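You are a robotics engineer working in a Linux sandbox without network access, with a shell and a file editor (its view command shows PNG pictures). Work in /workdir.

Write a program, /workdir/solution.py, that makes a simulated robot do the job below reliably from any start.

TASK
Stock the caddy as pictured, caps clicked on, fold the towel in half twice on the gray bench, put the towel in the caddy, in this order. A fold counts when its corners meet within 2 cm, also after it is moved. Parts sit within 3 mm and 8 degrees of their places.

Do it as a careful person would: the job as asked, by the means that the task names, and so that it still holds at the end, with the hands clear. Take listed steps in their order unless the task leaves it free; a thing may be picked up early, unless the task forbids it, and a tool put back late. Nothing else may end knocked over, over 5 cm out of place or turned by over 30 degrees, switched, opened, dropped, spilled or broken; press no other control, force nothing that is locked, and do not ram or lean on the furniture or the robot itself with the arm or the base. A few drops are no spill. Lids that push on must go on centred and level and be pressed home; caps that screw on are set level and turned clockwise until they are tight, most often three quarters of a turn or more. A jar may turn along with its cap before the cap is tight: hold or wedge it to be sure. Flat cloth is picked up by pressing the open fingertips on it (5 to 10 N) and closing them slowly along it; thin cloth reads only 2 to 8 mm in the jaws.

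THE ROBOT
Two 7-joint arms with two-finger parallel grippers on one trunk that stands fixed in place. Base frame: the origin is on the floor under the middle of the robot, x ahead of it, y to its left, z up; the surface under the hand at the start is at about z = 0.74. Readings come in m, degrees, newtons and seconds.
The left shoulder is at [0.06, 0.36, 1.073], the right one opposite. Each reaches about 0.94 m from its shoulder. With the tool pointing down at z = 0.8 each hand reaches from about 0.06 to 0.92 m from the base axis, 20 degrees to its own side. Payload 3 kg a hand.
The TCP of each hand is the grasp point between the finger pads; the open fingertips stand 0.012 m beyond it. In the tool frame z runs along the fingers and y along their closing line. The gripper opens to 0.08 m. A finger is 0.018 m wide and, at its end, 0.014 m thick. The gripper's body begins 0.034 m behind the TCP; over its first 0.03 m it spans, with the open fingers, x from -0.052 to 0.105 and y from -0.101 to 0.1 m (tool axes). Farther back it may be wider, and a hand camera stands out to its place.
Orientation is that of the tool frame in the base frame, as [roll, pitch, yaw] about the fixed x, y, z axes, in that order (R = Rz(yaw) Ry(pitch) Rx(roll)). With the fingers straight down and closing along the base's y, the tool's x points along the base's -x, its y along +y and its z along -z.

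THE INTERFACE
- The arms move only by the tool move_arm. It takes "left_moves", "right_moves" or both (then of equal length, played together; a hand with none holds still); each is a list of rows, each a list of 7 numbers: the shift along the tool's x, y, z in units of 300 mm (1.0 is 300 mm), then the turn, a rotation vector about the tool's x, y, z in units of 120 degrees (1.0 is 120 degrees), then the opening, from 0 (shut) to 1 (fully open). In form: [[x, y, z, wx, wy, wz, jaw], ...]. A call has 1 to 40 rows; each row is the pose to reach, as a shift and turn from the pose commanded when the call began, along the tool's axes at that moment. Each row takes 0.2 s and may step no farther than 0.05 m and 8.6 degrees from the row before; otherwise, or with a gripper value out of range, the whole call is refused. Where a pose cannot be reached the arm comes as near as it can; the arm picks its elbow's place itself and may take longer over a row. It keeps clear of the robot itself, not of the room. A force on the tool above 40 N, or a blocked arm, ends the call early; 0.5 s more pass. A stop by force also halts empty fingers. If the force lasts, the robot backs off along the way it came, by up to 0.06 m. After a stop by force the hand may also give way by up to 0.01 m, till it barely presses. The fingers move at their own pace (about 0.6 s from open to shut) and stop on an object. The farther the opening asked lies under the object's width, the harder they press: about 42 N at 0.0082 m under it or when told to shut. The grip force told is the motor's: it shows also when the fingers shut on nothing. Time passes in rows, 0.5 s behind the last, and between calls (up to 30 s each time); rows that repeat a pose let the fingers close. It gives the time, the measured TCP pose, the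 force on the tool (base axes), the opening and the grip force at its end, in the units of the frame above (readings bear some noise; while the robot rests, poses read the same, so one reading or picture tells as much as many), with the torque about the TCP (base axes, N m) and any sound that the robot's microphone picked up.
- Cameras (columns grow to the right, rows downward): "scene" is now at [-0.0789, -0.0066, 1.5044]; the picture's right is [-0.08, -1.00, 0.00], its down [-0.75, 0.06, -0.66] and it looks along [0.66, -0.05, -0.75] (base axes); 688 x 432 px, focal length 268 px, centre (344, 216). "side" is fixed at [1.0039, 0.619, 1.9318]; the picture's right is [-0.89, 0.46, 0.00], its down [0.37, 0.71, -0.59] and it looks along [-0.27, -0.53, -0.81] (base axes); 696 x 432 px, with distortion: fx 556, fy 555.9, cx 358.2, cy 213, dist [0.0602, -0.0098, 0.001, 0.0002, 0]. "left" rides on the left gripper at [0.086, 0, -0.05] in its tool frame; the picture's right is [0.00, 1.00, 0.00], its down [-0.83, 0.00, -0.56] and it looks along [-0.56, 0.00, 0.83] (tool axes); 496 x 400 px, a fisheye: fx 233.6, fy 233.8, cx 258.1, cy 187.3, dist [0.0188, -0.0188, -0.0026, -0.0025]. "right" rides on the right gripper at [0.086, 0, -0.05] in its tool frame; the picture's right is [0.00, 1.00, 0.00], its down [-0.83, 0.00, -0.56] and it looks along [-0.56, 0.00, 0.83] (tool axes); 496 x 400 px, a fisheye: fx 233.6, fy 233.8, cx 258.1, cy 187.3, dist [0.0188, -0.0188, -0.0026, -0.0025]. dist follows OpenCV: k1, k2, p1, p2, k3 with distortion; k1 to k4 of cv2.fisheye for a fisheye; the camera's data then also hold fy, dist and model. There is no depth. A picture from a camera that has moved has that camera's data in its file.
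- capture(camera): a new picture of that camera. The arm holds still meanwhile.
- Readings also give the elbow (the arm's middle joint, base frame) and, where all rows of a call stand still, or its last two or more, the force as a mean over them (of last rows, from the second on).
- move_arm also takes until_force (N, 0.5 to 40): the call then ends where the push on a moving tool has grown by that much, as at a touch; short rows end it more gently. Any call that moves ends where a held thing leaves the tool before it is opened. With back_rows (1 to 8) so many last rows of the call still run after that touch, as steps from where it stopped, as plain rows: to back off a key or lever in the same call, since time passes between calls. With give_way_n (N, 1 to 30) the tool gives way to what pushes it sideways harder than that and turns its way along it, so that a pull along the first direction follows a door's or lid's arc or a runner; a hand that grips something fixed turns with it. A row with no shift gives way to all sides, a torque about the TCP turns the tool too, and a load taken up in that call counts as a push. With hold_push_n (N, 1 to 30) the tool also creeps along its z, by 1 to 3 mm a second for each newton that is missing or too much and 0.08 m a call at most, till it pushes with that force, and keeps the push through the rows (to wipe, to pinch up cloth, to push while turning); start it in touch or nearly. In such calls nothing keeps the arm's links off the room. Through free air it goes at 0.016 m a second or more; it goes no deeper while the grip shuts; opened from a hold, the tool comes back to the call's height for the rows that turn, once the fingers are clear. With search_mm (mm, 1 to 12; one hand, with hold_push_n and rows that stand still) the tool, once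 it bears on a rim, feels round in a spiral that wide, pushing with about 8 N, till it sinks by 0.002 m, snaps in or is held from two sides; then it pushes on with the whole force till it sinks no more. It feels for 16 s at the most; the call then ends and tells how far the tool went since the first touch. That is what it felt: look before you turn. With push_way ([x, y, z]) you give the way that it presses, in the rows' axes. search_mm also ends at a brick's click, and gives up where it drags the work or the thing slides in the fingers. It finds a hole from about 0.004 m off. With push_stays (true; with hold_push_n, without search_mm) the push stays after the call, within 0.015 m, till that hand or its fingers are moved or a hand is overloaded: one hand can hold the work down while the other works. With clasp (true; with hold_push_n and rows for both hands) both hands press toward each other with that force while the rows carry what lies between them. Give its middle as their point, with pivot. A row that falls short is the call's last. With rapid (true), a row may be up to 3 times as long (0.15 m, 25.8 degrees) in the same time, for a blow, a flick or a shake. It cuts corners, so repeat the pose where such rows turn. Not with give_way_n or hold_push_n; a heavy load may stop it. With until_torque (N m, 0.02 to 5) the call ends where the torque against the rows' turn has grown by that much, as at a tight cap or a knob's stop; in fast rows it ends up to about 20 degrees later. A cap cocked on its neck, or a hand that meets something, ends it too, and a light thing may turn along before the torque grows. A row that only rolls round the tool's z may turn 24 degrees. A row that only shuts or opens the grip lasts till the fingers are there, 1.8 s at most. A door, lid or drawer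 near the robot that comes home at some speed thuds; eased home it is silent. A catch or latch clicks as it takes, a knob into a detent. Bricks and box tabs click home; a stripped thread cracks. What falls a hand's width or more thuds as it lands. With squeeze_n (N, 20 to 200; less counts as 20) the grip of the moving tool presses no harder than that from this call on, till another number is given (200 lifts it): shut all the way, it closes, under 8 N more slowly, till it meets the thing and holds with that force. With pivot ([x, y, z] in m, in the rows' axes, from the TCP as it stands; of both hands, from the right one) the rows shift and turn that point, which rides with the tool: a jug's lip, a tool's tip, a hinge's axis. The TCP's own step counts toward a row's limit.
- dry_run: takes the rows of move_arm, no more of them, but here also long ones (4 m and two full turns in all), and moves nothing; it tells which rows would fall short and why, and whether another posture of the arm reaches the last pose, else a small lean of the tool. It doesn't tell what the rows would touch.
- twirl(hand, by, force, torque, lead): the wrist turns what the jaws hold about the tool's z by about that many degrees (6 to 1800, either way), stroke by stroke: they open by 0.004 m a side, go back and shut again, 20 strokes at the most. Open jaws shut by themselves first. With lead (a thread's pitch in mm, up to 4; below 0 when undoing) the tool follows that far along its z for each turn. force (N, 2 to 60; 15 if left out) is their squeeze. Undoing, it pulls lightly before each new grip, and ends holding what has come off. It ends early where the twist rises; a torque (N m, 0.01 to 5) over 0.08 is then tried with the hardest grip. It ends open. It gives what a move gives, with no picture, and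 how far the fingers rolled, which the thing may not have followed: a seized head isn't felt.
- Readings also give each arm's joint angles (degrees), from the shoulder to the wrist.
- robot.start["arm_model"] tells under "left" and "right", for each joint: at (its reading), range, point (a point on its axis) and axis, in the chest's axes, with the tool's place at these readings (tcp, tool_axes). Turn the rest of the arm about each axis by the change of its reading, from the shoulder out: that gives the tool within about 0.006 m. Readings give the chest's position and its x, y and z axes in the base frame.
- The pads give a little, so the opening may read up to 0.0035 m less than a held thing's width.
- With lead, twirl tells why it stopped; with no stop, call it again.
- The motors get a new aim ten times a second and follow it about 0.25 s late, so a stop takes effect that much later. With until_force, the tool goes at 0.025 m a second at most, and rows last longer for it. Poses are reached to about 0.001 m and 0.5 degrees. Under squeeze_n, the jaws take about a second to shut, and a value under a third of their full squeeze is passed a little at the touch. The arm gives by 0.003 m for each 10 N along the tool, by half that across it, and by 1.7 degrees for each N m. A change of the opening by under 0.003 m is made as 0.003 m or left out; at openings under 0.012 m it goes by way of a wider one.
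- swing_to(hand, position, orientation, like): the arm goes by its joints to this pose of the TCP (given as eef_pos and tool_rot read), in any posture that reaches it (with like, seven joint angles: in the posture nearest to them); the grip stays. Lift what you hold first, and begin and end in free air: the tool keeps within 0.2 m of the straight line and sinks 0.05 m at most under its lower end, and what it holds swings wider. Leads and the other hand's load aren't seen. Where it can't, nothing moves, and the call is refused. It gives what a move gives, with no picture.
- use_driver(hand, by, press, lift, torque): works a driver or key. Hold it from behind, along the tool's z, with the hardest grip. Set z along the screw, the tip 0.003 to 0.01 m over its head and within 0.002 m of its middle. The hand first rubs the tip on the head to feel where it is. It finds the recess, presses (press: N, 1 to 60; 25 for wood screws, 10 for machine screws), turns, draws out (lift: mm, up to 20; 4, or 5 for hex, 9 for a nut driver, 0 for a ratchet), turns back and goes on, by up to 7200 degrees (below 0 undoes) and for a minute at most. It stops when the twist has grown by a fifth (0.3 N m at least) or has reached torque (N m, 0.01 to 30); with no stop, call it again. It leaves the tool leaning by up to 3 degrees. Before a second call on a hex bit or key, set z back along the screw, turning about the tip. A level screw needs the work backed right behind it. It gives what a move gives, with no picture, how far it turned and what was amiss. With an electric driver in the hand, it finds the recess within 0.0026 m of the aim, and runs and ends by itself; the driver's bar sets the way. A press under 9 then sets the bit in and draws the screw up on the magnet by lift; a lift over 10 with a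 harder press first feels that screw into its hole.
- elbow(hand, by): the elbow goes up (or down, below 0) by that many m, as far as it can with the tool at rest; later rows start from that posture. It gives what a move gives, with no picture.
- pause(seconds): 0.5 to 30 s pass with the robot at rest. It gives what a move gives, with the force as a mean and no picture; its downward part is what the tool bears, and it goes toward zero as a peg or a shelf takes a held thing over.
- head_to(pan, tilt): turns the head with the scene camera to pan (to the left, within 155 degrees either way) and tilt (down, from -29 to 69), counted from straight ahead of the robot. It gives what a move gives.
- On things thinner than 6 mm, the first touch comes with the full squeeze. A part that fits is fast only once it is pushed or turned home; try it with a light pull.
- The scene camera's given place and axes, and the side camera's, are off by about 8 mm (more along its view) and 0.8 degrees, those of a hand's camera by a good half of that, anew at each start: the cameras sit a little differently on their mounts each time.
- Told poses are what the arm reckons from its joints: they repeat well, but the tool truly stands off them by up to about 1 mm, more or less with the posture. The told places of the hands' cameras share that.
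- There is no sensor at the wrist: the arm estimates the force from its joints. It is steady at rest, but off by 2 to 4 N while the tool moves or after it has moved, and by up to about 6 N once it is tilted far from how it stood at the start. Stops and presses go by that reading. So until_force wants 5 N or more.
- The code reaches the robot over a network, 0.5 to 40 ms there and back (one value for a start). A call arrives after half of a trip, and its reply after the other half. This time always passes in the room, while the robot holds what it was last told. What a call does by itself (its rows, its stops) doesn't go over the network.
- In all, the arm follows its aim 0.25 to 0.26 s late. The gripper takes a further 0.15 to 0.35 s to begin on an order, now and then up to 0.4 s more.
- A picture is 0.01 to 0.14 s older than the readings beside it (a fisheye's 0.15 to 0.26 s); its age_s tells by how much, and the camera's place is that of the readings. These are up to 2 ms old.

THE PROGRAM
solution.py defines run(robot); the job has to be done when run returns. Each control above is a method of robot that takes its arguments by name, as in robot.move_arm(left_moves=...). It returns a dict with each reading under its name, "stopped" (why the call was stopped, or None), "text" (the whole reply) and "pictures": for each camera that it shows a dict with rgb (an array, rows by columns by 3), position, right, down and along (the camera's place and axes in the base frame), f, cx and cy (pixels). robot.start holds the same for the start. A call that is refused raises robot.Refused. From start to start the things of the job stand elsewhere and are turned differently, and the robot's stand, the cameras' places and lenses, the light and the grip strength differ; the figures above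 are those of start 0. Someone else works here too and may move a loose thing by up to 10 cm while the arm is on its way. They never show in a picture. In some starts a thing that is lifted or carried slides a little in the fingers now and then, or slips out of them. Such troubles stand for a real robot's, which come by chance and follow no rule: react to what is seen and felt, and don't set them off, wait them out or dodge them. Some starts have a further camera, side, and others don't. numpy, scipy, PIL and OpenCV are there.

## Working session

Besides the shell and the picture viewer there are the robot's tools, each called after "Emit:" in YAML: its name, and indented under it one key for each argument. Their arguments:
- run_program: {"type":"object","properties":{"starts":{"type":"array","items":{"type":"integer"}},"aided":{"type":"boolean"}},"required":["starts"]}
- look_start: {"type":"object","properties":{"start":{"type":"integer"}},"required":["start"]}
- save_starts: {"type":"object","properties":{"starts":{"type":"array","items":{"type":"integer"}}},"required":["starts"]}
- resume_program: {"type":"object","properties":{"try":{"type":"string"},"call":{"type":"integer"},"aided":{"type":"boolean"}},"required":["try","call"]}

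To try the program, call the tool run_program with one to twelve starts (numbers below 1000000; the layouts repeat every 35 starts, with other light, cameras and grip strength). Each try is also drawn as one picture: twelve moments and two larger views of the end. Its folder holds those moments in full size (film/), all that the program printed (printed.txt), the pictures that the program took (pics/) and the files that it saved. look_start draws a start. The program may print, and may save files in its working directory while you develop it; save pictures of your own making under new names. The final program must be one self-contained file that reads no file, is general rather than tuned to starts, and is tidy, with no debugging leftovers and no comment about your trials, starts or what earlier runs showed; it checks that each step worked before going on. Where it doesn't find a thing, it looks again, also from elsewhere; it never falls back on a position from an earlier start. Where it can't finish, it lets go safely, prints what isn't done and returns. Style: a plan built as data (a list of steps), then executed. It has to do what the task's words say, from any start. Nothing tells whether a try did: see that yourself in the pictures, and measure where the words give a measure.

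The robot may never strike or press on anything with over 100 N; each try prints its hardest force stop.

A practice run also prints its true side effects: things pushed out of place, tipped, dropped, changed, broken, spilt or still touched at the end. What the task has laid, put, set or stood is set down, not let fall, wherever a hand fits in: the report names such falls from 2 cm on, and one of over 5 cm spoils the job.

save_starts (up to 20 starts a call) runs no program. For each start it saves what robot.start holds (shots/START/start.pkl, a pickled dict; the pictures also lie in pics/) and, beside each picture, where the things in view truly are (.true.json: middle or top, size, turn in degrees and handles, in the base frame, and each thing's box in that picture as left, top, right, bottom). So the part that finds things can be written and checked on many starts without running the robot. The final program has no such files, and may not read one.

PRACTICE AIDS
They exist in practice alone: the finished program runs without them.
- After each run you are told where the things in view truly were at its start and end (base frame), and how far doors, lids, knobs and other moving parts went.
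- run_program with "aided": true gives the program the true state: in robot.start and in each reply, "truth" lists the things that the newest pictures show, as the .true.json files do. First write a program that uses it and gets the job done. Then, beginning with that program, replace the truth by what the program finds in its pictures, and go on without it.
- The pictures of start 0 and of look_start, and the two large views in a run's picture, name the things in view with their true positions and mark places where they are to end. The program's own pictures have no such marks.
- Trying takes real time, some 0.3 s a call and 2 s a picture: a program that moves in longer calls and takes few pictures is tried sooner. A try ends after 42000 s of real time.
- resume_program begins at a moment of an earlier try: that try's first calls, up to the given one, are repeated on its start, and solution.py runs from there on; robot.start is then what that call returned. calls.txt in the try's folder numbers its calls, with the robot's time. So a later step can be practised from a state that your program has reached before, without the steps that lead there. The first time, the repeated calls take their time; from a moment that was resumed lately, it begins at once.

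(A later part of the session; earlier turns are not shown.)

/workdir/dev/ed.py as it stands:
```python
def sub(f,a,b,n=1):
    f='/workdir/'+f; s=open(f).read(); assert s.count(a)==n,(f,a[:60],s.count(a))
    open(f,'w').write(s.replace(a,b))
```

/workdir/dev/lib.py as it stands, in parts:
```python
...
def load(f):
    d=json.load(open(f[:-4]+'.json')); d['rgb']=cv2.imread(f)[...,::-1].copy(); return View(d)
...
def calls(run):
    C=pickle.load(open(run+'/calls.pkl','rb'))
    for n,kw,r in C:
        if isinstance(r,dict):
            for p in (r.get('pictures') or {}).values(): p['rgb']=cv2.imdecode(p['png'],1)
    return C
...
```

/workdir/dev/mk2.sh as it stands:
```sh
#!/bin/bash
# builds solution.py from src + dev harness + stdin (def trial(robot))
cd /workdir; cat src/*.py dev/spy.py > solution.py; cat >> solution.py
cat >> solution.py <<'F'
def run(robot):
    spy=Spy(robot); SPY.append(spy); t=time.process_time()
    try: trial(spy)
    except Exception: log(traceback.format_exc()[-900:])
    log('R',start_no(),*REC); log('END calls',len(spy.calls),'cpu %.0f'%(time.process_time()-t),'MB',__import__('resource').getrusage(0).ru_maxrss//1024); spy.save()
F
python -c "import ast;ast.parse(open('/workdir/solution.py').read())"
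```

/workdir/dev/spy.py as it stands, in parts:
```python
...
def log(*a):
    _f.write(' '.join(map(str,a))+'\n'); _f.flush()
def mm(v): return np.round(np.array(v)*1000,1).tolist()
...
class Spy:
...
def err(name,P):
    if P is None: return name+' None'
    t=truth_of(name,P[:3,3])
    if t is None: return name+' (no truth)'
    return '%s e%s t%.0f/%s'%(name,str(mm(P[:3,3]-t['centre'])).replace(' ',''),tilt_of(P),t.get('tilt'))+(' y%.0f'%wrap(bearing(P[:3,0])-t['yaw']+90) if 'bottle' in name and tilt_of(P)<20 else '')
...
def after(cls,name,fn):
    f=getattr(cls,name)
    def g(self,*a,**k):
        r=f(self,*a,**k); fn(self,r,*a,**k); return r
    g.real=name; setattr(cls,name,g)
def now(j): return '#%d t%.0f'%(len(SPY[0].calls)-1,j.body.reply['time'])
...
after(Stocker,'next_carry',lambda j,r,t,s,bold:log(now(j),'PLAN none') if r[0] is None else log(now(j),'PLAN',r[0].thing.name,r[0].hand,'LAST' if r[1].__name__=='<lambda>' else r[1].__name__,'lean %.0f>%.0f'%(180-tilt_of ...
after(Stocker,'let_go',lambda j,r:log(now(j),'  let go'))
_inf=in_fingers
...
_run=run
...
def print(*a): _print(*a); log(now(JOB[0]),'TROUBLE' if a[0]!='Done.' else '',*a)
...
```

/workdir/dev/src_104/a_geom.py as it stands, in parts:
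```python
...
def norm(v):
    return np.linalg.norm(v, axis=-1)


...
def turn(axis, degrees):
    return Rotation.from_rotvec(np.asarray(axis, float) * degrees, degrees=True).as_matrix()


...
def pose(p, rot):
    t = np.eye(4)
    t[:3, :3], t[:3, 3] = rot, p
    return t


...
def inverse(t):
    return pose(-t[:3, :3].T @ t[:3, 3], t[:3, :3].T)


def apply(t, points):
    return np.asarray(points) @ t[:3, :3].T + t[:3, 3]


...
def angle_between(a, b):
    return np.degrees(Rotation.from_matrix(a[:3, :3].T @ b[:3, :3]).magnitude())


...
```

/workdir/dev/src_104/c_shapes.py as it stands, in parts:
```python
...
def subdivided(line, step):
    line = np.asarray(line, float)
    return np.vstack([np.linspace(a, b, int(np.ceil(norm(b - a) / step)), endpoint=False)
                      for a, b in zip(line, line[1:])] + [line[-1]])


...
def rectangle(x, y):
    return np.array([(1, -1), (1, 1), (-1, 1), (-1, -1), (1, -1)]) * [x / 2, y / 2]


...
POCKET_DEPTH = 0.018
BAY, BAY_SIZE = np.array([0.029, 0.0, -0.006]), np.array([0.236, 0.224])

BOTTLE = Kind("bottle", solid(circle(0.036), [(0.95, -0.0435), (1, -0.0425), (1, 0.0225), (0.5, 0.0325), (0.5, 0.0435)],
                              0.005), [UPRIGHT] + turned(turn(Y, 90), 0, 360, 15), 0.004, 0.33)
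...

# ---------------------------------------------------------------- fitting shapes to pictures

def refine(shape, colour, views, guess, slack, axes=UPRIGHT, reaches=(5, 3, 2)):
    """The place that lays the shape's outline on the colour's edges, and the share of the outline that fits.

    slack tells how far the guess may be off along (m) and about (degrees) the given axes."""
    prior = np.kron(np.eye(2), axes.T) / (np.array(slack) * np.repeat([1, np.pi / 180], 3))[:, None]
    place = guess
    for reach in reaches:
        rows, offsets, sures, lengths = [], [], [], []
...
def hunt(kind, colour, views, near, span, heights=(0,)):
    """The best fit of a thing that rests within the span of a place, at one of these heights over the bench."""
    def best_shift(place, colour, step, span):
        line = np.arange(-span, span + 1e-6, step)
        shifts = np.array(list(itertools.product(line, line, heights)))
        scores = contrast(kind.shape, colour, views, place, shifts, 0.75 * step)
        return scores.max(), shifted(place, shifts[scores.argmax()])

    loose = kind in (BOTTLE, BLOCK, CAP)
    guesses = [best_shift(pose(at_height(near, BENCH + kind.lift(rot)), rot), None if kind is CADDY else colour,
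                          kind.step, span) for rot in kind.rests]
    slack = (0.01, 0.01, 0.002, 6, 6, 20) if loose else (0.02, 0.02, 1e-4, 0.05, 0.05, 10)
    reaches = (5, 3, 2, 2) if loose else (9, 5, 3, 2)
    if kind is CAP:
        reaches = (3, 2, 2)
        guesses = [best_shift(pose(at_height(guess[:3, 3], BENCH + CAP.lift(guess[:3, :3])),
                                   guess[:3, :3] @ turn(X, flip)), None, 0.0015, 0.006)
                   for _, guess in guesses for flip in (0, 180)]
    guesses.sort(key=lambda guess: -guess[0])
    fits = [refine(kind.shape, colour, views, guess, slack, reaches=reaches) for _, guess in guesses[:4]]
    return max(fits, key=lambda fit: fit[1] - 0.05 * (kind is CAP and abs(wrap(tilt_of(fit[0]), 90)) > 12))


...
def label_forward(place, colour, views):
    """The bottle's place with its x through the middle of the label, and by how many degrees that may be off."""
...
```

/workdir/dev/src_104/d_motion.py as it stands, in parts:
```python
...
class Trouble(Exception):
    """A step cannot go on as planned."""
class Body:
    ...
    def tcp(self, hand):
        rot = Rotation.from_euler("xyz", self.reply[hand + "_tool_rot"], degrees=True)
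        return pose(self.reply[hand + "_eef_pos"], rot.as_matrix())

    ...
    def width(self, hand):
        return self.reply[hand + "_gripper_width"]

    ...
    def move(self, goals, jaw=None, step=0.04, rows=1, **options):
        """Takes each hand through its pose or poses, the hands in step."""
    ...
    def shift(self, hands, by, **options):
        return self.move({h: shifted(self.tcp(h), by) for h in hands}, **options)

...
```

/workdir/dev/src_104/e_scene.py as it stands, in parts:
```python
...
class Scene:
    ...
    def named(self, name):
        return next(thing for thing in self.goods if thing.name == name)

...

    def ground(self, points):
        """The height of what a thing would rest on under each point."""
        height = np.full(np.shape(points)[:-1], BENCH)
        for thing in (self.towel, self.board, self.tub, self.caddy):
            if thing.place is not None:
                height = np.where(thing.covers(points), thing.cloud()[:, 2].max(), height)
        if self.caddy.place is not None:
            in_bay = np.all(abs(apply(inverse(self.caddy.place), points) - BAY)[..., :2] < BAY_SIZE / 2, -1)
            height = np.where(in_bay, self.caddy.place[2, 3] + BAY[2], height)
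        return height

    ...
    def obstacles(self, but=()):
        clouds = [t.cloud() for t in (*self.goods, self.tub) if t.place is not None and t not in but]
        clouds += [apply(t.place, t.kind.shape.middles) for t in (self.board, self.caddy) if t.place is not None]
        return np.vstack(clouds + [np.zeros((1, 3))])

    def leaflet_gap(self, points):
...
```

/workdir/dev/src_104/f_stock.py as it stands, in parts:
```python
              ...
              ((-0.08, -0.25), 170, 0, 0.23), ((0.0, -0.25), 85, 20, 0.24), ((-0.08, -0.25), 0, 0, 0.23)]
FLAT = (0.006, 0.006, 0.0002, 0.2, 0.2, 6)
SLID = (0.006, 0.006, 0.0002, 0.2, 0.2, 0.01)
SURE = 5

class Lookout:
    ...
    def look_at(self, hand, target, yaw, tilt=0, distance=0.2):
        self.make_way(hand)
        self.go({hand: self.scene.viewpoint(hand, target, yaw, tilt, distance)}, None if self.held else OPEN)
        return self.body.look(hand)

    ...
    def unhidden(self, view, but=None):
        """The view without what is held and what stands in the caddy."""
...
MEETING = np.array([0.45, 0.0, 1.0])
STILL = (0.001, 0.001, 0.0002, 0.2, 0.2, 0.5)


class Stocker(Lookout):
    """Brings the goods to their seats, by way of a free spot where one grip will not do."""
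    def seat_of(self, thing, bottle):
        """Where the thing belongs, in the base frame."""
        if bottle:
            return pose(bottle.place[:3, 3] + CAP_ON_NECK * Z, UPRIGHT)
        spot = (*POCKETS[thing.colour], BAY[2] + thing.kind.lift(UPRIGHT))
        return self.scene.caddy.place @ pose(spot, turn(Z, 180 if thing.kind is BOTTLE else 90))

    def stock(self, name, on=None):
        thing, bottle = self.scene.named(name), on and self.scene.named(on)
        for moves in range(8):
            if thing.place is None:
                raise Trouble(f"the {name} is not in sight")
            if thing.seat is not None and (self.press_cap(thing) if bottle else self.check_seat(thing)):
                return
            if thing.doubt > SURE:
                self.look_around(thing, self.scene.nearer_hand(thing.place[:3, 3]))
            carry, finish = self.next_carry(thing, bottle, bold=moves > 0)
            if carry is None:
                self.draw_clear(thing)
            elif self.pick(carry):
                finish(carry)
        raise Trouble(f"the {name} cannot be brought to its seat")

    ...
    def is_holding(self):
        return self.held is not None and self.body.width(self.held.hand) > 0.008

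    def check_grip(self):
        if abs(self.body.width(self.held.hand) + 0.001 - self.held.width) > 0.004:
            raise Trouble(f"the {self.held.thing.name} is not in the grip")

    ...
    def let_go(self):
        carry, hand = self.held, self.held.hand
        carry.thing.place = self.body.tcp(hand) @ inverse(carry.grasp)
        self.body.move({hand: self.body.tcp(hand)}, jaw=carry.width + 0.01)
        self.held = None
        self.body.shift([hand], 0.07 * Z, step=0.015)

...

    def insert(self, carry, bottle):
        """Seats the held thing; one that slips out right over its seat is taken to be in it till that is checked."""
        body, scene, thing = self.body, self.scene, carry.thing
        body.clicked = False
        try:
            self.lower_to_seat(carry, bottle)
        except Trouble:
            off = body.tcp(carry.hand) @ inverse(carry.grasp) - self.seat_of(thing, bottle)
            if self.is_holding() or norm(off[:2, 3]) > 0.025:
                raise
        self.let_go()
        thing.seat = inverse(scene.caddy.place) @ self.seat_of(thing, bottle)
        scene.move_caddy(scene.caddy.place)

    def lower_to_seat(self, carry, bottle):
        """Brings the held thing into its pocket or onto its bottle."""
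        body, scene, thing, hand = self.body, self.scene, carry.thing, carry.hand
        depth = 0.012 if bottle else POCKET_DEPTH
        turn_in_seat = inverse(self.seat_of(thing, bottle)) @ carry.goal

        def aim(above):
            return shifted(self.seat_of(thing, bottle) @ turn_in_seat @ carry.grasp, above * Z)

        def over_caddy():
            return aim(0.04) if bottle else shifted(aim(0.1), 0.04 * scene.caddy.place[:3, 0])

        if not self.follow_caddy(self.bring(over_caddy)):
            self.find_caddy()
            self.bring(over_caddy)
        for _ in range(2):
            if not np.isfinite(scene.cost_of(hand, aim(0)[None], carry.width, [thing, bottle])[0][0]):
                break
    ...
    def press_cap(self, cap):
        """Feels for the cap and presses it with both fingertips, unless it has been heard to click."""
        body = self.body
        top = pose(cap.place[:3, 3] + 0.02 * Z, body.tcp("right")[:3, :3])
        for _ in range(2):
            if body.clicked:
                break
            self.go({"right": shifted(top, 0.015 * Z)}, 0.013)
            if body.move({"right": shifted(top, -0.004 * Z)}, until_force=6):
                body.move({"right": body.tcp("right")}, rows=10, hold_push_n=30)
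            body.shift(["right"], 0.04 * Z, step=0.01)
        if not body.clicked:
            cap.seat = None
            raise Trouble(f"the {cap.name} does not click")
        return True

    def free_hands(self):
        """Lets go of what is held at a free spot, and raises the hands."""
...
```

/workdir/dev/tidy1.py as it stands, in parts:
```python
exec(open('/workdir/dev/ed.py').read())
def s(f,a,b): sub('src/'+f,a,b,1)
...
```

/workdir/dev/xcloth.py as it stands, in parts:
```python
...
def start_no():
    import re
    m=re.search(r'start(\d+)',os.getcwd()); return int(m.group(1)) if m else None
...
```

```bash
cd /workdir && python - <<'P'
exec(open('dev/ed.py').read())
sub('src/e_scene.py','''        return np.vstack(clouds + [np.zeros((1, 3))])
''','''        clouds += [np.zeros((1, 3)) if self.caddy.place is None else apply(self.caddy.place, BAY_RIM)]
        return np.vstack(clouds)
''')
sub('src/c_shapes.py','''np.array([0.236, 0.224])
''','''np.array([0.236, 0.224])
BAY_RIM = BAY + np.insert(subdivided(rectangle(*BAY_SIZE), 0.004), 2, POCKET_DEPTH, 1)
''')
P
cat > dev/drop.sh <<'S'
#!/bin/bash
dev/mk2.sh <<'E'
DROPPED=set()
_fi2=Stocker.feel_in
def feel_in2(j,home,depth):
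    t=j.held.thing
    if t.name not in DROPPED:
        DROPPED.add(t.name); b=j.body; g=np.random.default_rng(start_no()+len(DROPPED)); by=np.r_[g.normal(0,.001*(start_no()%3),2),g.uniform(0,.015)]
        b.shift(['right'],by); b.move({'right':b.tcp('right')},jaw=j.held.width+.008); b.move({'right':b.tcp('right')},jaw=0,rows=3)
        log(now(j),'DROP',t.name,mm(by),b.width('right'),err(t.name,home@inverse(j.held.grasp))); j.check_grip()
    return _fi2(j,home,depth)
Stocker.feel_in=feel_in2
PLAN=PLAN[:8]
def trial(r): _run(r)
E
S
chmod +x dev/drop.sh; dev/drop.sh
```

```text
(no output)
```

Emit:
run_program:
  starts: [1236,1245,1238,1244,1231,1234]
  aided: true

```text
start 1236: the program ran to its end; ended at 478 s after 285 calls; force stops 0; side effects: none; picture: runs/105_start1236/film.png
truly, at the start (base frame, m): polish bottle middle [0.669, 0.039, 0.759], turned 180.0 degrees; cleaner bottle middle [0.639, 0.35, 0.758], turned 179.0 degrees; red buffing block middle [0.558, 0.27, 0.782], turned 86.0 degrees; blue buffing block middle [0.51, 0.202, 0.782], turned -157.0 degrees; black bottle cap middle [0.665, 0.165, 0.76], turned -170.0 degrees; black bottle cap middle [0.502, 0.125, 0.76], turned 39.0 degrees; towel middle [0.617, -0.12, 0.741], its own corners [[0.443, 0.059, 0.741], [0.442, -0.283, 0.741], [0.783, -0.293, 0.741], [0.784, 0.051, 0.741]], 100% lying open; gray bench top [0.797, -0.12, 0.74], turned 90.0 degrees; caddy top [0.631, -0.45, 0.746], turned -90.0 degrees; care goods board middle [0.577, 0.2, 0.746], turned -90.0 degrees; caddy middle [0.602, -0.45, 0.752], turned -90.0 degrees
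truly, at the end (base frame, m): polish bottle middle [0.48, -0.362, 0.789], turned -89.0 degrees; cleaner bottle middle [0.479, -0.42, 0.789], turned -90.0 degrees; red buffing block middle [0.479, -0.474, 0.785], turned 90.0 degrees; blue buffing block middle [0.479, -0.538, 0.776], turned -90.0 degrees; black bottle cap middle [0.48, -0.362, 0.83], turned 58.0 degrees; black bottle cap middle [0.48, -0.42, 0.831], turned -16.0 degrees; towel middle [0.617, -0.12, 0.741], its own corners [[0.443, 0.059, 0.741], [0.442, -0.283, 0.741], [0.783, -0.293, 0.741], [0.784, 0.051, 0.741]], 100% lying open; gray bench top [0.797, -0.12, 0.74], turned 90.0 degrees; caddy top [0.631, -0.45, 0.746], turned -90.0 degrees; caddy middle [0.602, -0.45, 0.752], turned -90.0 degrees; folded crew t-shirt middle [0.631, -0.907, 0.769], turned -89.0 degrees; folded crew t-shirt middle [0.638, -0.904, 0.749], turned -91.0 degrees
stock the polish bottle: the polish bottle is not in the grip
Done.

start 1245: the program ran to its end; ended at 540 s after 322 calls; force stops 1, the hardest at 40 N; side effects: none; picture: runs/105_start1245/film.png
truly, at the start (base frame, m): polish bottle middle [0.573, 0.31, 0.795], turned 170.0 degrees; cleaner bottle middle [0.566, 0.185, 0.795], turned -50.0 degrees; red buffing block middle [0.622, 0.287, 0.782], turned -108.0 degrees; blue buffing block middle [0.505, 0.193, 0.782], turned -127.0 degrees; black bottle cap middle [0.464, 0.264, 0.76], turned -95.0 degrees; black bottle cap middle [0.428, 0.18, 0.76], turned -155.0 degrees; towel middle [0.567, -0.071, 0.741], its own corners [[0.393, 0.109, 0.741], [0.392, -0.233, 0.741], [0.733, -0.243, 0.741], [0.734, 0.1, 0.741]], 100% lying open; gray bench top [0.747, -0.07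, 0.74], turned 90.0 degrees; caddy top [0.581, -0.4, 0.746], turned -90.0 degrees; care goods board middle [0.523, 0.244, 0.746], turned -94.0 degrees; caddy middle [0.552, -0.4, 0.752], turned -90.0 degrees; towel tub middle [0.816, 0.407, 0.77], turned -100.0 degrees
truly, at the end (base frame, m): polish bottle middle [0.43, -0.313, 0.789], turned -90.0 degrees; cleaner bottle middle [0.43, -0.371, 0.789], turned -89.0 degrees; red buffing block middle [0.429, -0.431, 0.776], turned -90.0 degrees; blue buffing block middle [0.43, -0.489, 0.776], turned -90.0 degrees; black bottle cap middle [0.43, -0.371, 0.83], turned -11.0 degrees; black bottle cap middle [0.43, -0.313, 0.83], turned -115.0 degrees; towel middle [0.567, -0.071, 0.741], its own corners [[0.393, 0.109, 0.741], [0.392, -0.233, 0.741], [0.733, -0.243, 0.741], [0.734, 0.1, 0.741]], 100% lying open; gray bench top [0.747, -0.07, 0.74], turned 90.0 degrees; caddy top [0.581, -0.4, 0.746], turned -90.0 degrees; caddy middle [0.552, -0.4, 0.752], turned -90.0 degrees; folded crew t-shirt middle [0.581, -0.857, 0.769], turned -89.0 degrees; folded crew t-shirt middle [0.588, -0.854, 0.749], turned -91.0 degrees; care goods board middle [0.523, 0.244, 0.746], turned -94.0 degrees
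stock the blue block: the blue block does not go in
Done.

start 1238: the program ran to its end; ended at 622 s after 378 calls; force stops 0; side effects: ck cap is still touched; picture: runs/105_start1238/film.png
truly, at the start (base frame, m): polish bottle middle [0.513, 0.22, 0.795], turned -97.0 degrees; cleaner bottle middle [0.474, 0.136, 0.795], turned 110.0 degrees; red buffing block middle [0.479, 0.306, 0.752], turned 144.0 degrees; blue buffing block middle [0.397, 0.137, 0.782], turned 156.0 degrees; black bottle cap middle [0.435, 0.202, 0.76], turned 160.0 degrees; black bottle cap middle [0.328, 0.145, 0.76], turned 169.0 degrees; towel middle [0.467, -0.121, 0.741], its own corners [[0.293, 0.059, 0.741], [0.292, -0.283, 0.741], [0.633, -0.293, 0.741], [0.634, 0.05, 0.741]], 100% lying open; gray bench top [0.647, -0.12, 0.74], turned 90.0 degrees; caddy top [0.481, -0.45, 0.746], turned -90.0 degrees; care goods board middle [0.428, 0.19, 0.746], turned -97.0 degrees; care kit leaflet middle [0.791, -0.201, 0.873], turned -93.0 degrees; caddy middle [0.452, -0.45, 0.752], turned -90.0 degrees; towel tub middle [0.619, 0.384, 0.77], turned -98.0 degrees
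truly, at the end (base frame, m): polish bottle middle [0.329, -0.362, 0.789], turned -92.0 degrees; cleaner bottle middle [0.329, -0.42, 0.79], turned -93.0 degrees; red buffing block middle [0.479, 0.306, 0.752], turned 144.0 degrees; blue buffing block middle [0.397, 0.137, 0.782], turned 156.0 degrees; black bottle cap middle [0.329, -0.362, 0.83], turned 133.0 degrees; black bottle cap middle [0.063, -0.071, 0.153], turned -132.0 degrees; towel middle [0.467, -0.121, 0.741], its own corners [[0.293, 0.059, 0.741], [0.292, -0.283, 0.741], [0.633, -0.293, 0.741], [0.634, 0.05, 0.741]], 100% lying open; gray bench top [0.647, -0.12, 0.74], turned 90.0 degrees; caddy top [0.481, -0.45, 0.746], turned -90.0 degrees; caddy middle [0.452, -0.45, 0.752], turned -90.0 degrees; care goods board middle [0.428, 0.19, 0.746], turned -97.0 degrees
cap the polish bottle: the first cap does not click
cap the cleaner bottle: the second cap is not in sight
cap the cleaner bottle: the second cap is not in sight
cap the cleaner bottle: the second cap is not in sight
cap the cleaner bottle: the second cap is not in sight
cap the cleaner bottle: the second cap is not in sight
cap the cleaner bottle: the second cap is not in sight
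Not done: cap the cleaner bottle, stock the red block, stock the blue block

start 1244: the program ran to its end; ended at 873 s after 518 calls; force stops 0; side effects: none; picture: runs/105_start1244/film.png
truly, at the start (base frame, m): polish bottle middle [0.458, 0.134, 0.795], turned 104.0 degrees; cleaner bottle middle [0.646, 0.091, 0.795], turned 28.0 degrees; red buffing block middle [0.539, 0.216, 0.752], turned -174.0 degrees; blue buffing block middle [0.566, 0.066, 0.782], turned -96.0 degrees; black bottle cap middle [0.412, 0.087, 0.76], turned 22.0 degrees; black bottle cap middle [0.451, 0.054, 0.76], turned 113.0 degrees; towel middle [0.567, -0.22, 0.741], its own corners [[0.393, -0.041, 0.741], [0.392, -0.383, 0.741], [0.733, -0.393, 0.741], [0.734, -0.049, 0.741]], 100% lying open; gray bench top [0.747, -0.22, 0.74], turned 90.0 degrees; caddy top [0.581, -0.55, 0.746], turned -90.0 degrees; care goods board middle [0.525, 0.078, 0.746], turned -71.0 degrees; towel tub middle [0.746, 0.298, 0.77], turned -98.0 degrees; caddy middle [0.552, -0.55, 0.752], turned -90.0 degrees; care kit leaflet middle [0.924, -0.201, 0.873], turned -82.0 degrees
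truly, at the end (base frame, m): polish bottle middle [0.429, -0.463, 0.79], turned -91.0 degrees; cleaner bottle middle [0.43, -0.52, 0.789], turned -90.0 degrees; red buffing block middle [0.429, -0.571, 0.781], turned -90.0 degrees; blue buffing block middle [0.43, -0.638, 0.776], turned 90.0 degrees; black bottle cap middle [0.43, -0.52, 0.83], turned 50.0 degrees; black bottle cap middle [0.429, -0.463, 0.83], turned 5.0 degrees; towel middle [0.567, -0.22, 0.741], its own corners [[0.393, -0.041, 0.741], [0.392, -0.383, 0.741], [0.733, -0.393, 0.741], [0.734, -0.049, 0.741]], 100% lying open; gray bench top [0.747, -0.22, 0.74], turned 90.0 degrees; caddy top [0.581, -0.55, 0.746], turned -90.0 degrees; caddy middle [0.552, -0.55, 0.752], turned -90.0 degrees; folded crew t-shirt middle [0.581, -1.007, 0.769], turned -89.0 degrees; folded crew t-shirt middle [0.588, -1.004, 0.749], turned -91.0 degrees
stock the polish bottle: the polish bottle is not in its seat
stock the cleaner bottle: the cleaner bottle is not in its seat
stock the blue block: the blue block does not go in
Done.

start 1231: the program ran to its end; ended at 971 s after 569 calls; force stops 0; side effects: ck cap on the floor; picture: runs/105_start1231/film.png
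truly, at the start (base frame, m): polish bottle middle [0.532, 0.162, 0.795], turned 10.0 degrees; cleaner bottle middle [0.602, 0.245, 0.758], turned -10.0 degrees; red buffing block middle [0.353, 0.044, 0.782], turned 90.0 degrees; blue buffing block middle [0.445, 0.093, 0.782], turned 37.0 degrees; black bottle cap middle [0.368, 0.193, 0.753], turned -4.0 degrees; black bottle cap middle [0.366, 0.103, 0.76], turned 134.0 degrees; towel middle [0.517, -0.22, 0.741], its own corners [[0.343, -0.041, 0.741], [0.342, -0.383, 0.741], [0.683, -0.393, 0.741], [0.684, -0.049, 0.741]], 100% lying open; gray bench top [0.697, -0.22, 0.74], turned 90.0 degrees; caddy top [0.531, -0.55, 0.746], turned -90.0 degrees; caddy middle [0.502, -0.55, 0.752], turned -90.0 degrees; care goods board middle [0.471, 0.101, 0.746], turned -90.0 degrees; care kit leaflet middle [0.86, -0.181, 0.873], turned -108.0 degrees; towel tub middle [0.765, 0.282, 0.77], turned -92.0 degrees
truly, at the end (base frame, m): 
stock the polish bottle: the polish bottle is not in the grip
stock the cleaner bottle: the cleaner bottle is not in the grip
cap the polish bottle: the first cap does not click
cap the cleaner bottle: the second cap is not in sight
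cap the cleaner bottle: the second cap is not in sight
cap the cleaner bottle: the second cap is not in sight
cap the cleaner bottle: the second cap is not in sight
cap the cleaner bottle: the second cap is not in sight
cap the cleaner bottle: the second cap is not where it was
Not done: cap the cleaner bottle, stock the red block, stock the blue block

start 1234: the program ran to its end; ended at 954 s after 573 calls; force stops 0; side effects: none; picture: runs/105_start1234/film.png
truly, at the start (base frame, m): polish bottle middle [0.606, -0.011, 0.759], turned -1.0 degrees; cleaner bottle middle [0.711, 0.123, 0.758], turned -91.0 degrees; red buffing block middle [0.507, 0.228, 0.782], turned -15.0 degrees; blue buffing block middle [0.506, 0.13, 0.782], turned 61.0 degrees; black bottle cap middle [0.408, 0.203, 0.76], turned -133.0 degrees; black bottle cap middle [0.463, 0.026, 0.748], turned 7.0 degrees; towel middle [0.567, -0.17, 0.741], its own corners [[0.393, 0.009, 0.741], [0.392, -0.333, 0.741], [0.733, -0.343, 0.741], [0.734, 0.001, 0.741]], 100% lying open; gray bench top [0.747, -0.17, 0.74], turned 90.0 degrees; caddy top [0.581, -0.5, 0.746], turned -90.0 degrees; caddy middle [0.552, -0.5, 0.752], turned -90.0 degrees; care goods board middle [0.527, 0.15, 0.746], turned -90.0 degrees
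truly, at the end (base frame, m): polish bottle middle [0.43, -0.413, 0.789], turned -88.0 degrees; cleaner bottle middle [0.43, -0.471, 0.789], turned -90.0 degrees; red buffing block middle [0.429, -0.521, 0.781], turned -90.0 degrees; blue buffing block middle [0.506, 0.13, 0.782], turned 61.0 degrees; black bottle cap middle [0.43, -0.413, 0.83], turned -107.0 degrees; black bottle cap middle [0.43, -0.471, 0.83], turned -135.0 degrees; towel middle [0.567, -0.17, 0.741], its own corners [[0.393, 0.009, 0.741], [0.392, -0.333, 0.741], [0.733, -0.343, 0.741], [0.734, 0.001, 0.741]], 100% lying open; gray bench top [0.747, -0.17, 0.74], turned 90.0 degrees; caddy top [0.581, -0.5, 0.746], turned -90.0 degrees; caddy middle [0.552, -0.5, 0.752], turned -90.0 degrees; care goods board middle [0.527, 0.15, 0.746], turned -90.0 degrees; care kit leaflet middle [0.901, -0.127, 0.873], turned -83.0 degrees
stock the polish bottle: the polish bottle is not in the grip
stock the cleaner bottle: the cleaner bottle is not in the grip
cap the polish bottle: the first cap is not in the grip
stock the red block: the red block is not in its seat
stock the red block: the red block is not in sight
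stock the red block: the red block is not in sight
stock the red block: the red block is not in sight
stock the red block: the red block is not in sight
stock the red block: the red block is not in sight
Not done: stock the red block, stock the blue block
```

```bash
cd /workdir; for d in runs/105*; do echo $d; grep "DROP\|TROUBLE\|Error\|Done" $d/log.txt | cut -c1-150; done
```

```text
runs/105_start1231
#59 t97 DROP polish bottle [-1.6, -1.2, 7.0] 0.0168 polish bottle e[0.7,1.2,0.4] t0/0 y2
#59 t97 TROUBLE stock the polish bottle: the polish bottle is not in the grip
#185 t320 DROP cleaner bottle [-0.4, -1.3, 1.9] 0.0168 cleaner bottle e[0.6,1.0,0.6] t0/0 y0
#185 t320 TROUBLE stock the cleaner bottle: the cleaner bottle is not in the grip
#300 t528 DROP first cap [-1.6, 0.1, 13.8] 0.0 first cap e[10.9,-654.5,77.7] t0/90
#308 t541 TROUBLE cap the polish bottle: the first cap does not click
#394 t699 TROUBLE cap the cleaner bottle: the second cap is not in sight
#428 t744 TROUBLE cap the cleaner bottle: the second cap is not in sight
#460 t789 TROUBLE cap the cleaner bottle: the second cap is not in sight
#492 t833 TROUBLE cap the cleaner bottle: the second cap is not in sight
#524 t880 TROUBLE cap the cleaner bottle: the second cap is not in sight
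#568 t969 TROUBLE cap the cleaner bottle: the second cap is not where it was
#569 t971 TROUBLE Not done: cap the cleaner bottle, stock the red block, stock the blue block
runs/105_start1234
#70 t121 DROP polish bottle [-0.9, 0.3, 6.4] 0.0169 polish bottle e[0.8,0.2,0.3] t0/1 y-0
#70 t121 TROUBLE stock the polish bottle: the polish bottle is not in the grip
#176 t314 DROP cleaner bottle [-1.4, -1.2, 4.1] 0.0167 cleaner bottle e[0.8,-0.2,-0.0] t0/1 y-7
#176 t314 TROUBLE stock the cleaner bottle: the cleaner bottle is not in the grip
#256 t460 TROUBLE cap the polish bottle: the first cap is not in the grip
#313 t556 DROP first cap [0.0, 0.3, 3.5] 0.0 first cap e[-1.5,0.0,-0.1] t0/0
#379 t677 DROP second cap [1.0, -0.3, 11.6] 0.0 second cap e[-1.1,0.5,-0.2] t0/0
#401 t717 DROP red block [0.8, -1.6, 10.3] 0.0 red block e[-0.4,-9.8,-4.4] t0/36
#412 t734 TROUBLE stock the red block: the red block is not in its seat
#443 t771 TROUBLE stock the red block: the red block is not in sight
#475 t813 TROUBLE stock the red block: the red block is not in sight
#507 t857 TROUBLE stock the red block: the red block is not in sight
#539 t900 TROUBLE stock the red block: the red block is not in sight
#571 t946 TROUBLE stock the red block: the red block is not in sight
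#573 t954 TROUBLE Not done: stock the red block, stock the blue block
runs/105_start1236
#70 t114 DROP polish bottle [0.0, 0.0, 3.5] 0.0167 polish bottle e[-0.1,0.7,-0.3] t0/0 y-1
#70 t114 TROUBLE stock the polish bottle: the polish bottle is not in the grip
#177 t301 DROP cleaner bottle [0.0, 0.0, 11.6] 0.0 cleaner bottle e[0.9,0.5,-0.7] t0/0 y0
#208 t353 DROP first cap [0.0, 0.0, 10.3] 0.0 first cap e[0.1,0.9,-0.8] t0/0
#236 t398 DROP second cap [0.0, 0.0, 8.5] 0.0 second cap e[0.0,0.4,-0.9] t0/0
#258 t436 DROP red block [0.0, 0.0, 0.5] 0.0 red block e[1.1,-6.3,-8.7] t0/14
#279 t471 DROP blue block [0.0, 0.0, 1.6] 0.0 blue block e[0.9,0.5,-0.3] t0/0
#285 t478  Done.
runs/105_start1238
#59 t100 DROP polish bottle [1.5, -3.3, 10.3] 0.0 polish bottle e[0.5,-0.3,0.3] t0/0 y2
#89 t156 DROP cleaner bottle [-0.9, -1.7, 8.5] 0.0 cleaner bottle e[-0.3,-0.4,0.6] t0/0 y3
#139 t240 DROP first cap [-3.6, 3.3, 0.5] 0.0 first cap e[-106.6,-564.4,70.7] t0/0
#147 t251 TROUBLE cap the polish bottle: the first cap does not click
#210 t360 TROUBLE cap the cleaner bottle: the second cap is not in sight
#241 t399 TROUBLE cap the cleaner bottle: the second cap is not in sight
#274 t451 TROUBLE cap the cleaner bottle: the second cap is not in sight
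#307 t506 TROUBLE cap the cleaner bottle: the second cap is not in sight
#343 t562 TROUBLE cap the cleaner bottle: the second cap is not in sight
#376 t610 TROUBLE cap the cleaner bottle: the second cap is not in sight
#378 t622 TROUBLE Not done: cap the cleaner bottle, stock the red block, stock the blue block
runs/105_start1244
#56 t97 DROP polish bottle [1.5, 4.4, 11.0] 0.0 polish bottle e[-20.2,30.8,7.1] t1/90 y52
#67 t113 TROUBLE stock the polish bottle: the polish bottle is not in its seat
#169 t297 DROP cleaner bottle [-4.2, -0.7, 11.2] 0.0 cleaner bottle e[-196.5,67.0,25.5] t0/90 y121
#180 t314 TROUBLE stock the cleaner bottle: the cleaner bottle is not in its seat
#306 t529 DROP first cap [-0.2, -1.7, 9.5] 0.0 first cap e[-0.4,-0.6,-0.5] t0/0
#334 t575 DROP second cap [0.4, 1.4, 13.5] 0.0 second cap e[-0.8,0.3,-0.6] t0/0
#398 t687 DROP red block [-0.1, -0.8, 8.3] 0.0005 red block e[2.2,-9.6,-4.7] t0/141
#419 t720 DROP blue block [-0.5, 3.1, 0.4] 0.0229 blue block e[1.0,7.8,-5.0] t0/33
#426 t727 TROUBLE stock the blue block: the blue block does not go in
#518 t873  Done.
runs/105_start1245
#62 t107 DROP polish bottle [0.0, 0.0, 11.2] 0.0 polish bottle e[0.6,-0.1,-0.0] t0/0 y-0
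#96 t175 DROP cleaner bottle [0.0, 0.0, 9.5] 0.0 cleaner bottle e[2.3,0.2,1.1] t0/0 y-4
#143 t243 DROP first cap [0.0, 0.0, 13.5] 0.0 first cap e[1.3,0.0,0.0] t0/0
#177 t300 DROP second cap [0.0, 0.0, 8.3] 0.0 second cap e[0.3,-1.0,0.1] t0/0
#223 t379 DROP red block [0.0, 0.0, 0.4] 0.0229 red block e[0.4,-6.6,-8.5] t0/14
#255 t436 DROP blue block [0.0, 0.0, 7.5] 0.0227 blue block e[1.0,-7.5,-8.6] t0/21
#262 t443 TROUBLE stock the blue block: the blue block does not go in
#322 t540  Done.
```

```bash
cd /workdir && python - <<'P'
exec(open('dev/ed.py').read())
s=open('src/f_stock.py').read()
a=s.index('    def insert(self, carry, bottle):'); b=s.index('    def lower_to_seat(')
s=s[:a]+'''    def insert(self, carry, bottle):
        """Seats the held thing and lets go; if it slips out right over its seat, it is looked for there."""
        body, thing = self.body, carry.thing
        try:
            self.lower_to_seat(carry, bottle)
        except Trouble:
            off = body.tcp(carry.hand) @ inverse(carry.grasp) - self.seat_of(thing, bottle)
            if self.is_holding() or norm(off[:2, 3]) > 0.025:
                raise
            self.let_go()
            return self.find_at_seat(thing, bottle)
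        self.let_go()
        self.scene.note_seat(thing, self.seat_of(thing, bottle))

    def find_at_seat(self, thing, bottle):
        """Looks for a lost thing at its seat, into which it may have dropped, straight or askew."""
        seat, thing.place = self.seat_of(thing, bottle), None
        views = [self.unhidden(self.look_at("right", seat[:3, 3], yaw, -5), bottle) for yaw in (-70, 0, 70)]
        askew = [seat @ pose(0.008 * (way + Z), turn(np.cross(Z, way), lean))
                 for way in (X, Y, -X, -Y) for lean in (15, 35)]
        place, share = max((refine(thing.kind.shape, thing.colour, views, guess, LOOSE, reaches=(5, 3, 2, 2))
                            for guess in [seat, *askew]), key=lambda fit: fit[1])
        if share < thing.kind.sure:
            raise Trouble(f"the {thing.name} is not in sight")
        if thing.kind is BOTTLE:
            place = label_forward(place, thing.colour, views)[0]
        thing.place, thing.doubt = place, 0
        if norm((place - seat)[:3, 3]) < 0.004 and (bottle or angle_between(place, seat) < 8):
            self.scene.note_seat(thing, seat)

'''+s[b:]
open('src/f_stock.py','w').write(s)
sub('src/f_stock.py','''        thing, bottle = self.scene.named(name), on and self.scene.named(on)
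        for moves in range(8):
            if thing.place is None:
                raise Trouble(f"the {name} is not in sight")
''','''        thing, bottle = self.scene.named(name), on and self.scene.named(on)
        for moves in range(8):
            if thing.place is None:
                self.find_at_seat(thing, bottle)
''')
sub('src/e_scene.py','''    def ground(self, points):''','''    def note_seat(self, thing, place):
        thing.place, thing.seat = place, inverse(self.caddy.place) @ place

    def ground(self, points):''')
sub('src/c_shapes.py','''    slack = (0.01, 0.01, 0.002, 6, 6, 20) if loose else''','''    slack = LOOSE if loose else''')
sub('src/c_shapes.py','''fitting shapes to pictures

''','''fitting shapes to pictures

LOOSE = (0.01, 0.01, 0.002, 6, 6, 20)
FLAT = (0.006, 0.006, 0.0002, 0.2, 0.2, 6)
SLID = (0.006, 0.006, 0.0002, 0.2, 0.2, 0.01)
STILL = (0.001, 0.001, 0.0002, 0.2, 0.2, 0.5)


''')
sub('src/f_stock.py','''FLAT = (0.006, 0.006, 0.0002, 0.2, 0.2, 6)
SLID = (0.006, 0.006, 0.0002, 0.2, 0.2, 0.01)
''','')
sub('src/f_stock.py','''STILL = (0.001, 0.001, 0.0002, 0.2, 0.2, 0.5)
''','')
sub('src/f_stock.py','''            raise Trouble(f"the {cap.name} does not click")
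        return True
''','''            raise Trouble(f"the {cap.name} does not click")
        body.clicked = False
        return True
''')
sub('dev/spy.py',"after(Stocker,'let_go'","after(Stocker,'find_at_seat',lambda j,r,t,b:log(now(j),'ATSEAT',err(t.name,t.place),t.seat is not None))\nafter(Stocker,'let_go'")
P
grep -n "clicked" src/*.py; python - <<'P'
import pickle,glob,collections
c=collections.Counter()
for f in glob.glob('/workdir/runs/10[45]*/calls.pkl'):
    n=0
    for name,kw,r in pickle.load(open(f,'rb')):
        if isinstance(r,dict) and r.get('heard'): c[(name,r['heard'][:60].split(' at ')[0])]+=1; n+='snap' in r['heard']
    print(f.split('/')[-2],n,end='; ')
print(c.most_common(12))
P
```

```text
src/d_motion.py:18:        self.clicked = False
src/d_motion.py:47:            self.clicked |= "snap" in self.reply.get("heard", "")
src/f_stock.py:460:                if bottle and not body.clicked:
src/f_stock.py:506:            if body.clicked:
src/f_stock.py:512:        if not body.clicked:
src/f_stock.py:515:        body.clicked = False
104_start1240 2; 104_start1220 2; 104_start1243 2; 104_start1233 2; 104_start1202 2; 104_start1246 2; 105_start1238 1; 105_start1236 2; 105_start1244 2; 104_start1214 2; 105_start1245 2; 105_start1231 1; 104_start1282 2; 104_start1208 2; 104_start1226 2; 105_start1234 2; 104_start1247 2; 104_start1219 2; [(('move_arm', 'snap'), 34), (('move_arm', 'thud'), 7)]
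```

```bash
cd /workdir && sed -i 's/g.normal(0,.001\*(start_no()%3),2)/g.normal(0,.0007*(t.kind is BLOCK),2)/' dev/drop.sh && dev/drop.sh
```

```text
(no output)
```

Emit:
run_program:
  starts: [1236,1245,1238,1244,1234]
  aided: true

```text
start 1236: the program ran to its end; ended at 674 s after 404 calls; force stops 0; side effects: none; picture: runs/106_start1236/film.png
truly, at the start (base frame, m): polish bottle middle [0.669, 0.039, 0.759], turned 180.0 degrees; cleaner bottle middle [0.639, 0.35, 0.758], turned 179.0 degrees; red buffing block middle [0.558, 0.27, 0.782], turned 86.0 degrees; blue buffing block middle [0.51, 0.202, 0.782], turned -157.0 degrees; black bottle cap middle [0.665, 0.165, 0.76], turned -170.0 degrees; black bottle cap middle [0.502, 0.125, 0.76], turned 39.0 degrees; towel middle [0.617, -0.12, 0.741], its own corners [[0.443, 0.059, 0.741], [0.442, -0.283, 0.741], [0.783, -0.293, 0.741], [0.784, 0.051, 0.741]], 100% lying open; gray bench top [0.797, -0.12, 0.74], turned 90.0 degrees; caddy top [0.631, -0.45, 0.746], turned -90.0 degrees; care goods board middle [0.577, 0.2, 0.746], turned -90.0 degrees; caddy middle [0.602, -0.45, 0.752], turned -90.0 degrees
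truly, at the end (base frame, m): polish bottle middle [0.481, -0.359, 0.789], turned -89.0 degrees; cleaner bottle middle [0.481, -0.417, 0.789], turned -90.0 degrees; red buffing block middle [0.481, -0.478, 0.776], turned -90.0 degrees; blue buffing block middle [0.48, -0.535, 0.776], turned -90.0 degrees; black bottle cap middle [0.481, -0.359, 0.83], turned -150.0 degrees; black bottle cap middle [0.481, -0.417, 0.83], turned -6.0 degrees; towel middle [0.617, -0.12, 0.741], its own corners [[0.443, 0.059, 0.741], [0.442, -0.283, 0.741], [0.783, -0.293, 0.741], [0.784, 0.051, 0.741]], 100% lying open; gray bench top [0.797, -0.12, 0.74], turned 90.0 degrees; caddy top [0.632, -0.448, 0.746], turned -90.0 degrees; caddy middle [0.603, -0.448, 0.752], turned -90.0 degrees; folded crew t-shirt middle [0.631, -0.907, 0.769], turned -89.0 degrees; folded crew t-shirt middle [0.638, -0.904, 0.749], turned -91.0 degrees
stock the polish bottle: the polish bottle is not in the grip
stock the blue block: the blue block does not go in
Done.

start 1245: the program ran to its end; ended at 570 s after 339 calls; force stops 1, the hardest at 43 N; side effects: none; picture: runs/106_start1245/film.png
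truly, at the start (base frame, m): polish bottle middle [0.573, 0.31, 0.795], turned 170.0 degrees; cleaner bottle middle [0.566, 0.185, 0.795], turned -50.0 degrees; red buffing block middle [0.622, 0.287, 0.782], turned -108.0 degrees; blue buffing block middle [0.505, 0.193, 0.782], turned -127.0 degrees; black bottle cap middle [0.464, 0.264, 0.76], turned -95.0 degrees; black bottle cap middle [0.428, 0.18, 0.76], turned -155.0 degrees; towel middle [0.567, -0.071, 0.741], its own corners [[0.393, 0.109, 0.741], [0.392, -0.233, 0.741], [0.733, -0.243, 0.741], [0.734, 0.1, 0.741]], 100% lying open; gray bench top [0.747, -0.07, 0.74], turned 90.0 degrees; caddy top [0.581, -0.4, 0.746], turned -90.0 degrees; care goods board middle [0.523, 0.244, 0.746], turned -94.0 degrees; caddy middle [0.552, -0.4, 0.752], turned -90.0 degrees; towel tub middle [0.816, 0.407, 0.77], turned -100.0 degrees
truly, at the end (base frame, m): polish bottle middle [0.431, -0.31, 0.789], turned -91.0 degrees; cleaner bottle middle [0.43, -0.367, 0.789], turned -91.0 degrees; red buffing block middle [0.43, -0.427, 0.776], turned -90.0 degrees; blue buffing block middle [0.429, -0.484, 0.776], turned -90.0 degrees; black bottle cap middle [0.43, -0.367, 0.83], turned 2.0 degrees; black bottle cap middle [0.431, -0.31, 0.83], turned -110.0 degrees; towel middle [0.567, -0.071, 0.741], its own corners [[0.393, 0.109, 0.741], [0.392, -0.233, 0.741], [0.733, -0.243, 0.741], [0.734, 0.1, 0.741]], 100% lying open; gray bench top [0.747, -0.07, 0.74], turned 90.0 degrees; caddy top [0.582, -0.398, 0.746], turned -90.0 degrees; caddy middle [0.553, -0.398, 0.752], turned -90.0 degrees; folded crew t-shirt middle [0.581, -0.857, 0.769], turned -89.0 degrees; folded crew t-shirt middle [0.588,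 -0.854, 0.749], turned -91.0 degrees; care goods board middle [0.523, 0.244, 0.746], turned -94.0 degrees
stock the blue block: the blue block does not go in
Done.

start 1238: the program ran to its end; ended at 743 s after 431 calls; force stops 0; side effects: none; picture: runs/106_start1238/film.png
truly, at the start (base frame, m): polish bottle middle [0.513, 0.22, 0.795], turned -97.0 degrees; cleaner bottle middle [0.474, 0.136, 0.795], turned 110.0 degrees; red buffing block middle [0.479, 0.306, 0.752], turned 144.0 degrees; blue buffing block middle [0.397, 0.137, 0.782], turned 156.0 degrees; black bottle cap middle [0.435, 0.202, 0.76], turned 160.0 degrees; black bottle cap middle [0.328, 0.145, 0.76], turned 169.0 degrees; towel middle [0.467, -0.121, 0.741], its own corners [[0.293, 0.059, 0.741], [0.292, -0.283, 0.741], [0.633, -0.293, 0.741], [0.634, 0.05, 0.741]], 100% lying open; gray bench top [0.647, -0.12, 0.74], turned 90.0 degrees; caddy top [0.481, -0.45, 0.746], turned -90.0 degrees; care goods board middle [0.428, 0.19, 0.746], turned -97.0 degrees; care kit leaflet middle [0.791, -0.201, 0.873], turned -93.0 degrees; caddy middle [0.452, -0.45, 0.752], turned -90.0 degrees; towel tub middle [0.619, 0.384, 0.77], turned -98.0 degrees
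truly, at the end (base frame, m): polish bottle middle [0.329, -0.362, 0.789], turned -91.0 degrees; cleaner bottle middle [0.33, -0.419, 0.789], turned -90.0 degrees; red buffing block middle [0.329, -0.48, 0.776], turned -91.0 degrees; blue buffing block middle [0.329, -0.538, 0.776], turned 90.0 degrees; black bottle cap middle [0.33, -0.419, 0.83], turned 65.0 degrees; black bottle cap middle [0.329, -0.362, 0.83], turned 173.0 degrees; towel middle [0.467, -0.12, 0.741], its own corners [[0.293, 0.059, 0.741], [0.292, -0.283, 0.741], [0.632, -0.293, 0.741], [0.635, 0.051, 0.741]], 100% lying open; gray bench top [0.647, -0.12, 0.74], turned 90.0 degrees; caddy top [0.481, -0.45, 0.746], turned -90.0 degrees; caddy middle [0.452, -0.45, 0.752], turned -90.0 degrees; towel tub middle [0.619, 0.384, 0.77], turned -98.0 degrees; folded crew t-shirt middle [0.481, -0.907, 0.769], turned -89.0 degrees; folded crew t-shirt middle [0.488, -0.904, 0.749], turned -91.0 degrees; care goods board middle [0.428, 0.19, 0.746], turned -97.0 degrees
stock the cleaner bottle: the cleaner bottle is not in sight
Done.

start 1244: the program ran to its end; ended at 631 s after 382 calls; force stops 0; side effects: none; picture: runs/106_start1244/film.png
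truly, at the start (base frame, m): polish bottle middle [0.458, 0.134, 0.795], turned 104.0 degrees; cleaner bottle middle [0.646, 0.091, 0.795], turned 28.0 degrees; red buffing block middle [0.539, 0.216, 0.752], turned -174.0 degrees; blue buffing block middle [0.566, 0.066, 0.782], turned -96.0 degrees; black bottle cap middle [0.412, 0.087, 0.76], turned 22.0 degrees; black bottle cap middle [0.451, 0.054, 0.76], turned 113.0 degrees; towel middle [0.567, -0.22, 0.741], its own corners [[0.393, -0.041, 0.741], [0.392, -0.383, 0.741], [0.733, -0.393, 0.741], [0.734, -0.049, 0.741]], 100% lying open; gray bench top [0.747, -0.22, 0.74], turned 90.0 degrees; caddy top [0.581, -0.55, 0.746], turned -90.0 degrees; care goods board middle [0.525, 0.078, 0.746], turned -71.0 degrees; towel tub middle [0.746, 0.298, 0.77], turned -98.0 degrees; caddy middle [0.552, -0.55, 0.752], turned -90.0 degrees; care kit leaflet middle [0.924, -0.201, 0.873], turned -82.0 degrees
truly, at the end (base frame, m): polish bottle middle [0.43, -0.461, 0.789], turned -91.0 degrees; cleaner bottle middle [0.43, -0.52, 0.789], turned -91.0 degrees; red buffing block middle [0.43, -0.581, 0.776], turned -90.0 degrees; blue buffing block middle [0.429, -0.638, 0.776], turned -90.0 degrees; black bottle cap middle [0.43, -0.52, 0.83], turned 45.0 degrees; black bottle cap middle [0.43, -0.461, 0.83], turned 3.0 degrees; towel middle [0.567, -0.22, 0.741], its own corners [[0.393, -0.041, 0.741], [0.392, -0.383, 0.741], [0.733, -0.393, 0.741], [0.734, -0.049, 0.741]], 100% lying open; gray bench top [0.747, -0.22, 0.74], turned 90.0 degrees; caddy top [0.581, -0.55, 0.746], turned -90.0 degrees; caddy middle [0.552, -0.55, 0.752], turned -90.0 degrees; folded crew t-shirt middle [0.581, -1.007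, 0.769], turned -89.0 degrees; folded crew t-shirt middle [0.588, -1.004, 0.749], turned -91.0 degrees
stock the polish bottle: the polish bottle is not in sight
Done.

start 1234: the program ran to its end; ended at 1284 s after 736 calls; force stops 0; side effects: ck cap on the floor; picture: runs/106_start1234/film.png
truly, at the start (base frame, m): polish bottle middle [0.606, -0.011, 0.759], turned -1.0 degrees; cleaner bottle middle [0.711, 0.123, 0.758], turned -91.0 degrees; red buffing block middle [0.507, 0.228, 0.782], turned -15.0 degrees; blue buffing block middle [0.506, 0.13, 0.782], turned 61.0 degrees; black bottle cap middle [0.408, 0.203, 0.76], turned -133.0 degrees; black bottle cap middle [0.463, 0.026, 0.748], turned 7.0 degrees; towel middle [0.567, -0.17, 0.741], its own corners [[0.393, 0.009, 0.741], [0.392, -0.333, 0.741], [0.733, -0.343, 0.741], [0.734, 0.001, 0.741]], 100% lying open; gray bench top [0.747, -0.17, 0.74], turned 90.0 degrees; caddy top [0.581, -0.5, 0.746], turned -90.0 degrees; caddy middle [0.552, -0.5, 0.752], turned -90.0 degrees; care goods board middle [0.527, 0.15, 0.746], turned -90.0 degrees
truly, at the end (base frame, m): polish bottle middle [0.43, -0.411, 0.789], turned -89.0 degrees; cleaner bottle middle [0.43, -0.469, 0.79], turned -90.0 degrees; red buffing block middle [0.507, 0.228, 0.782], turned -15.0 degrees; blue buffing block middle [0.506, 0.13, 0.782], turned 61.0 degrees; black bottle cap middle [0.43, -0.411, 0.83], turned -145.0 degrees; black bottle cap middle [-0.589, -1.467, 0.013], turned -149.0 degrees; towel middle [0.567, -0.171, 0.741], its own corners [[0.396, 0.008, 0.741], [0.392, -0.333, 0.741], [0.732, -0.343, 0.741], [0.732, 0.001, 0.741]], 100% lying open; gray bench top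 [0.747, -0.17, 0.74], turned 90.0 degrees; caddy top [0.581, -0.5, 0.746], turned -90.0 degrees; care kit leaflet middle [0.901, -0.127, 0.873], turned -83.0 degrees; caddy middle [0.552, -0.5, 0.752], turned -90.0 degrees; care goods board middle [0.527, 0.15, 0.746], turned -90.0 degrees
stock the polish bottle: the polish bottle is not in the grip
stock the polish bottle: the polish bottle is not in the grip
stock the cleaner bottle: the cleaner bottle is not in sight
cap the cleaner bottle: the second cap is not in sight
cap the cleaner bottle: the second cap is not where it was
cap the cleaner bottle: the second cap is not where it was
cap the cleaner bottle: no grip is free on the second cap
cap the cleaner bottle: no grip is free on the second cap
cap the cleaner bottle: the second cap is not where it was
Not done: cap the cleaner bottle, stock the red block, stock the blue block
```

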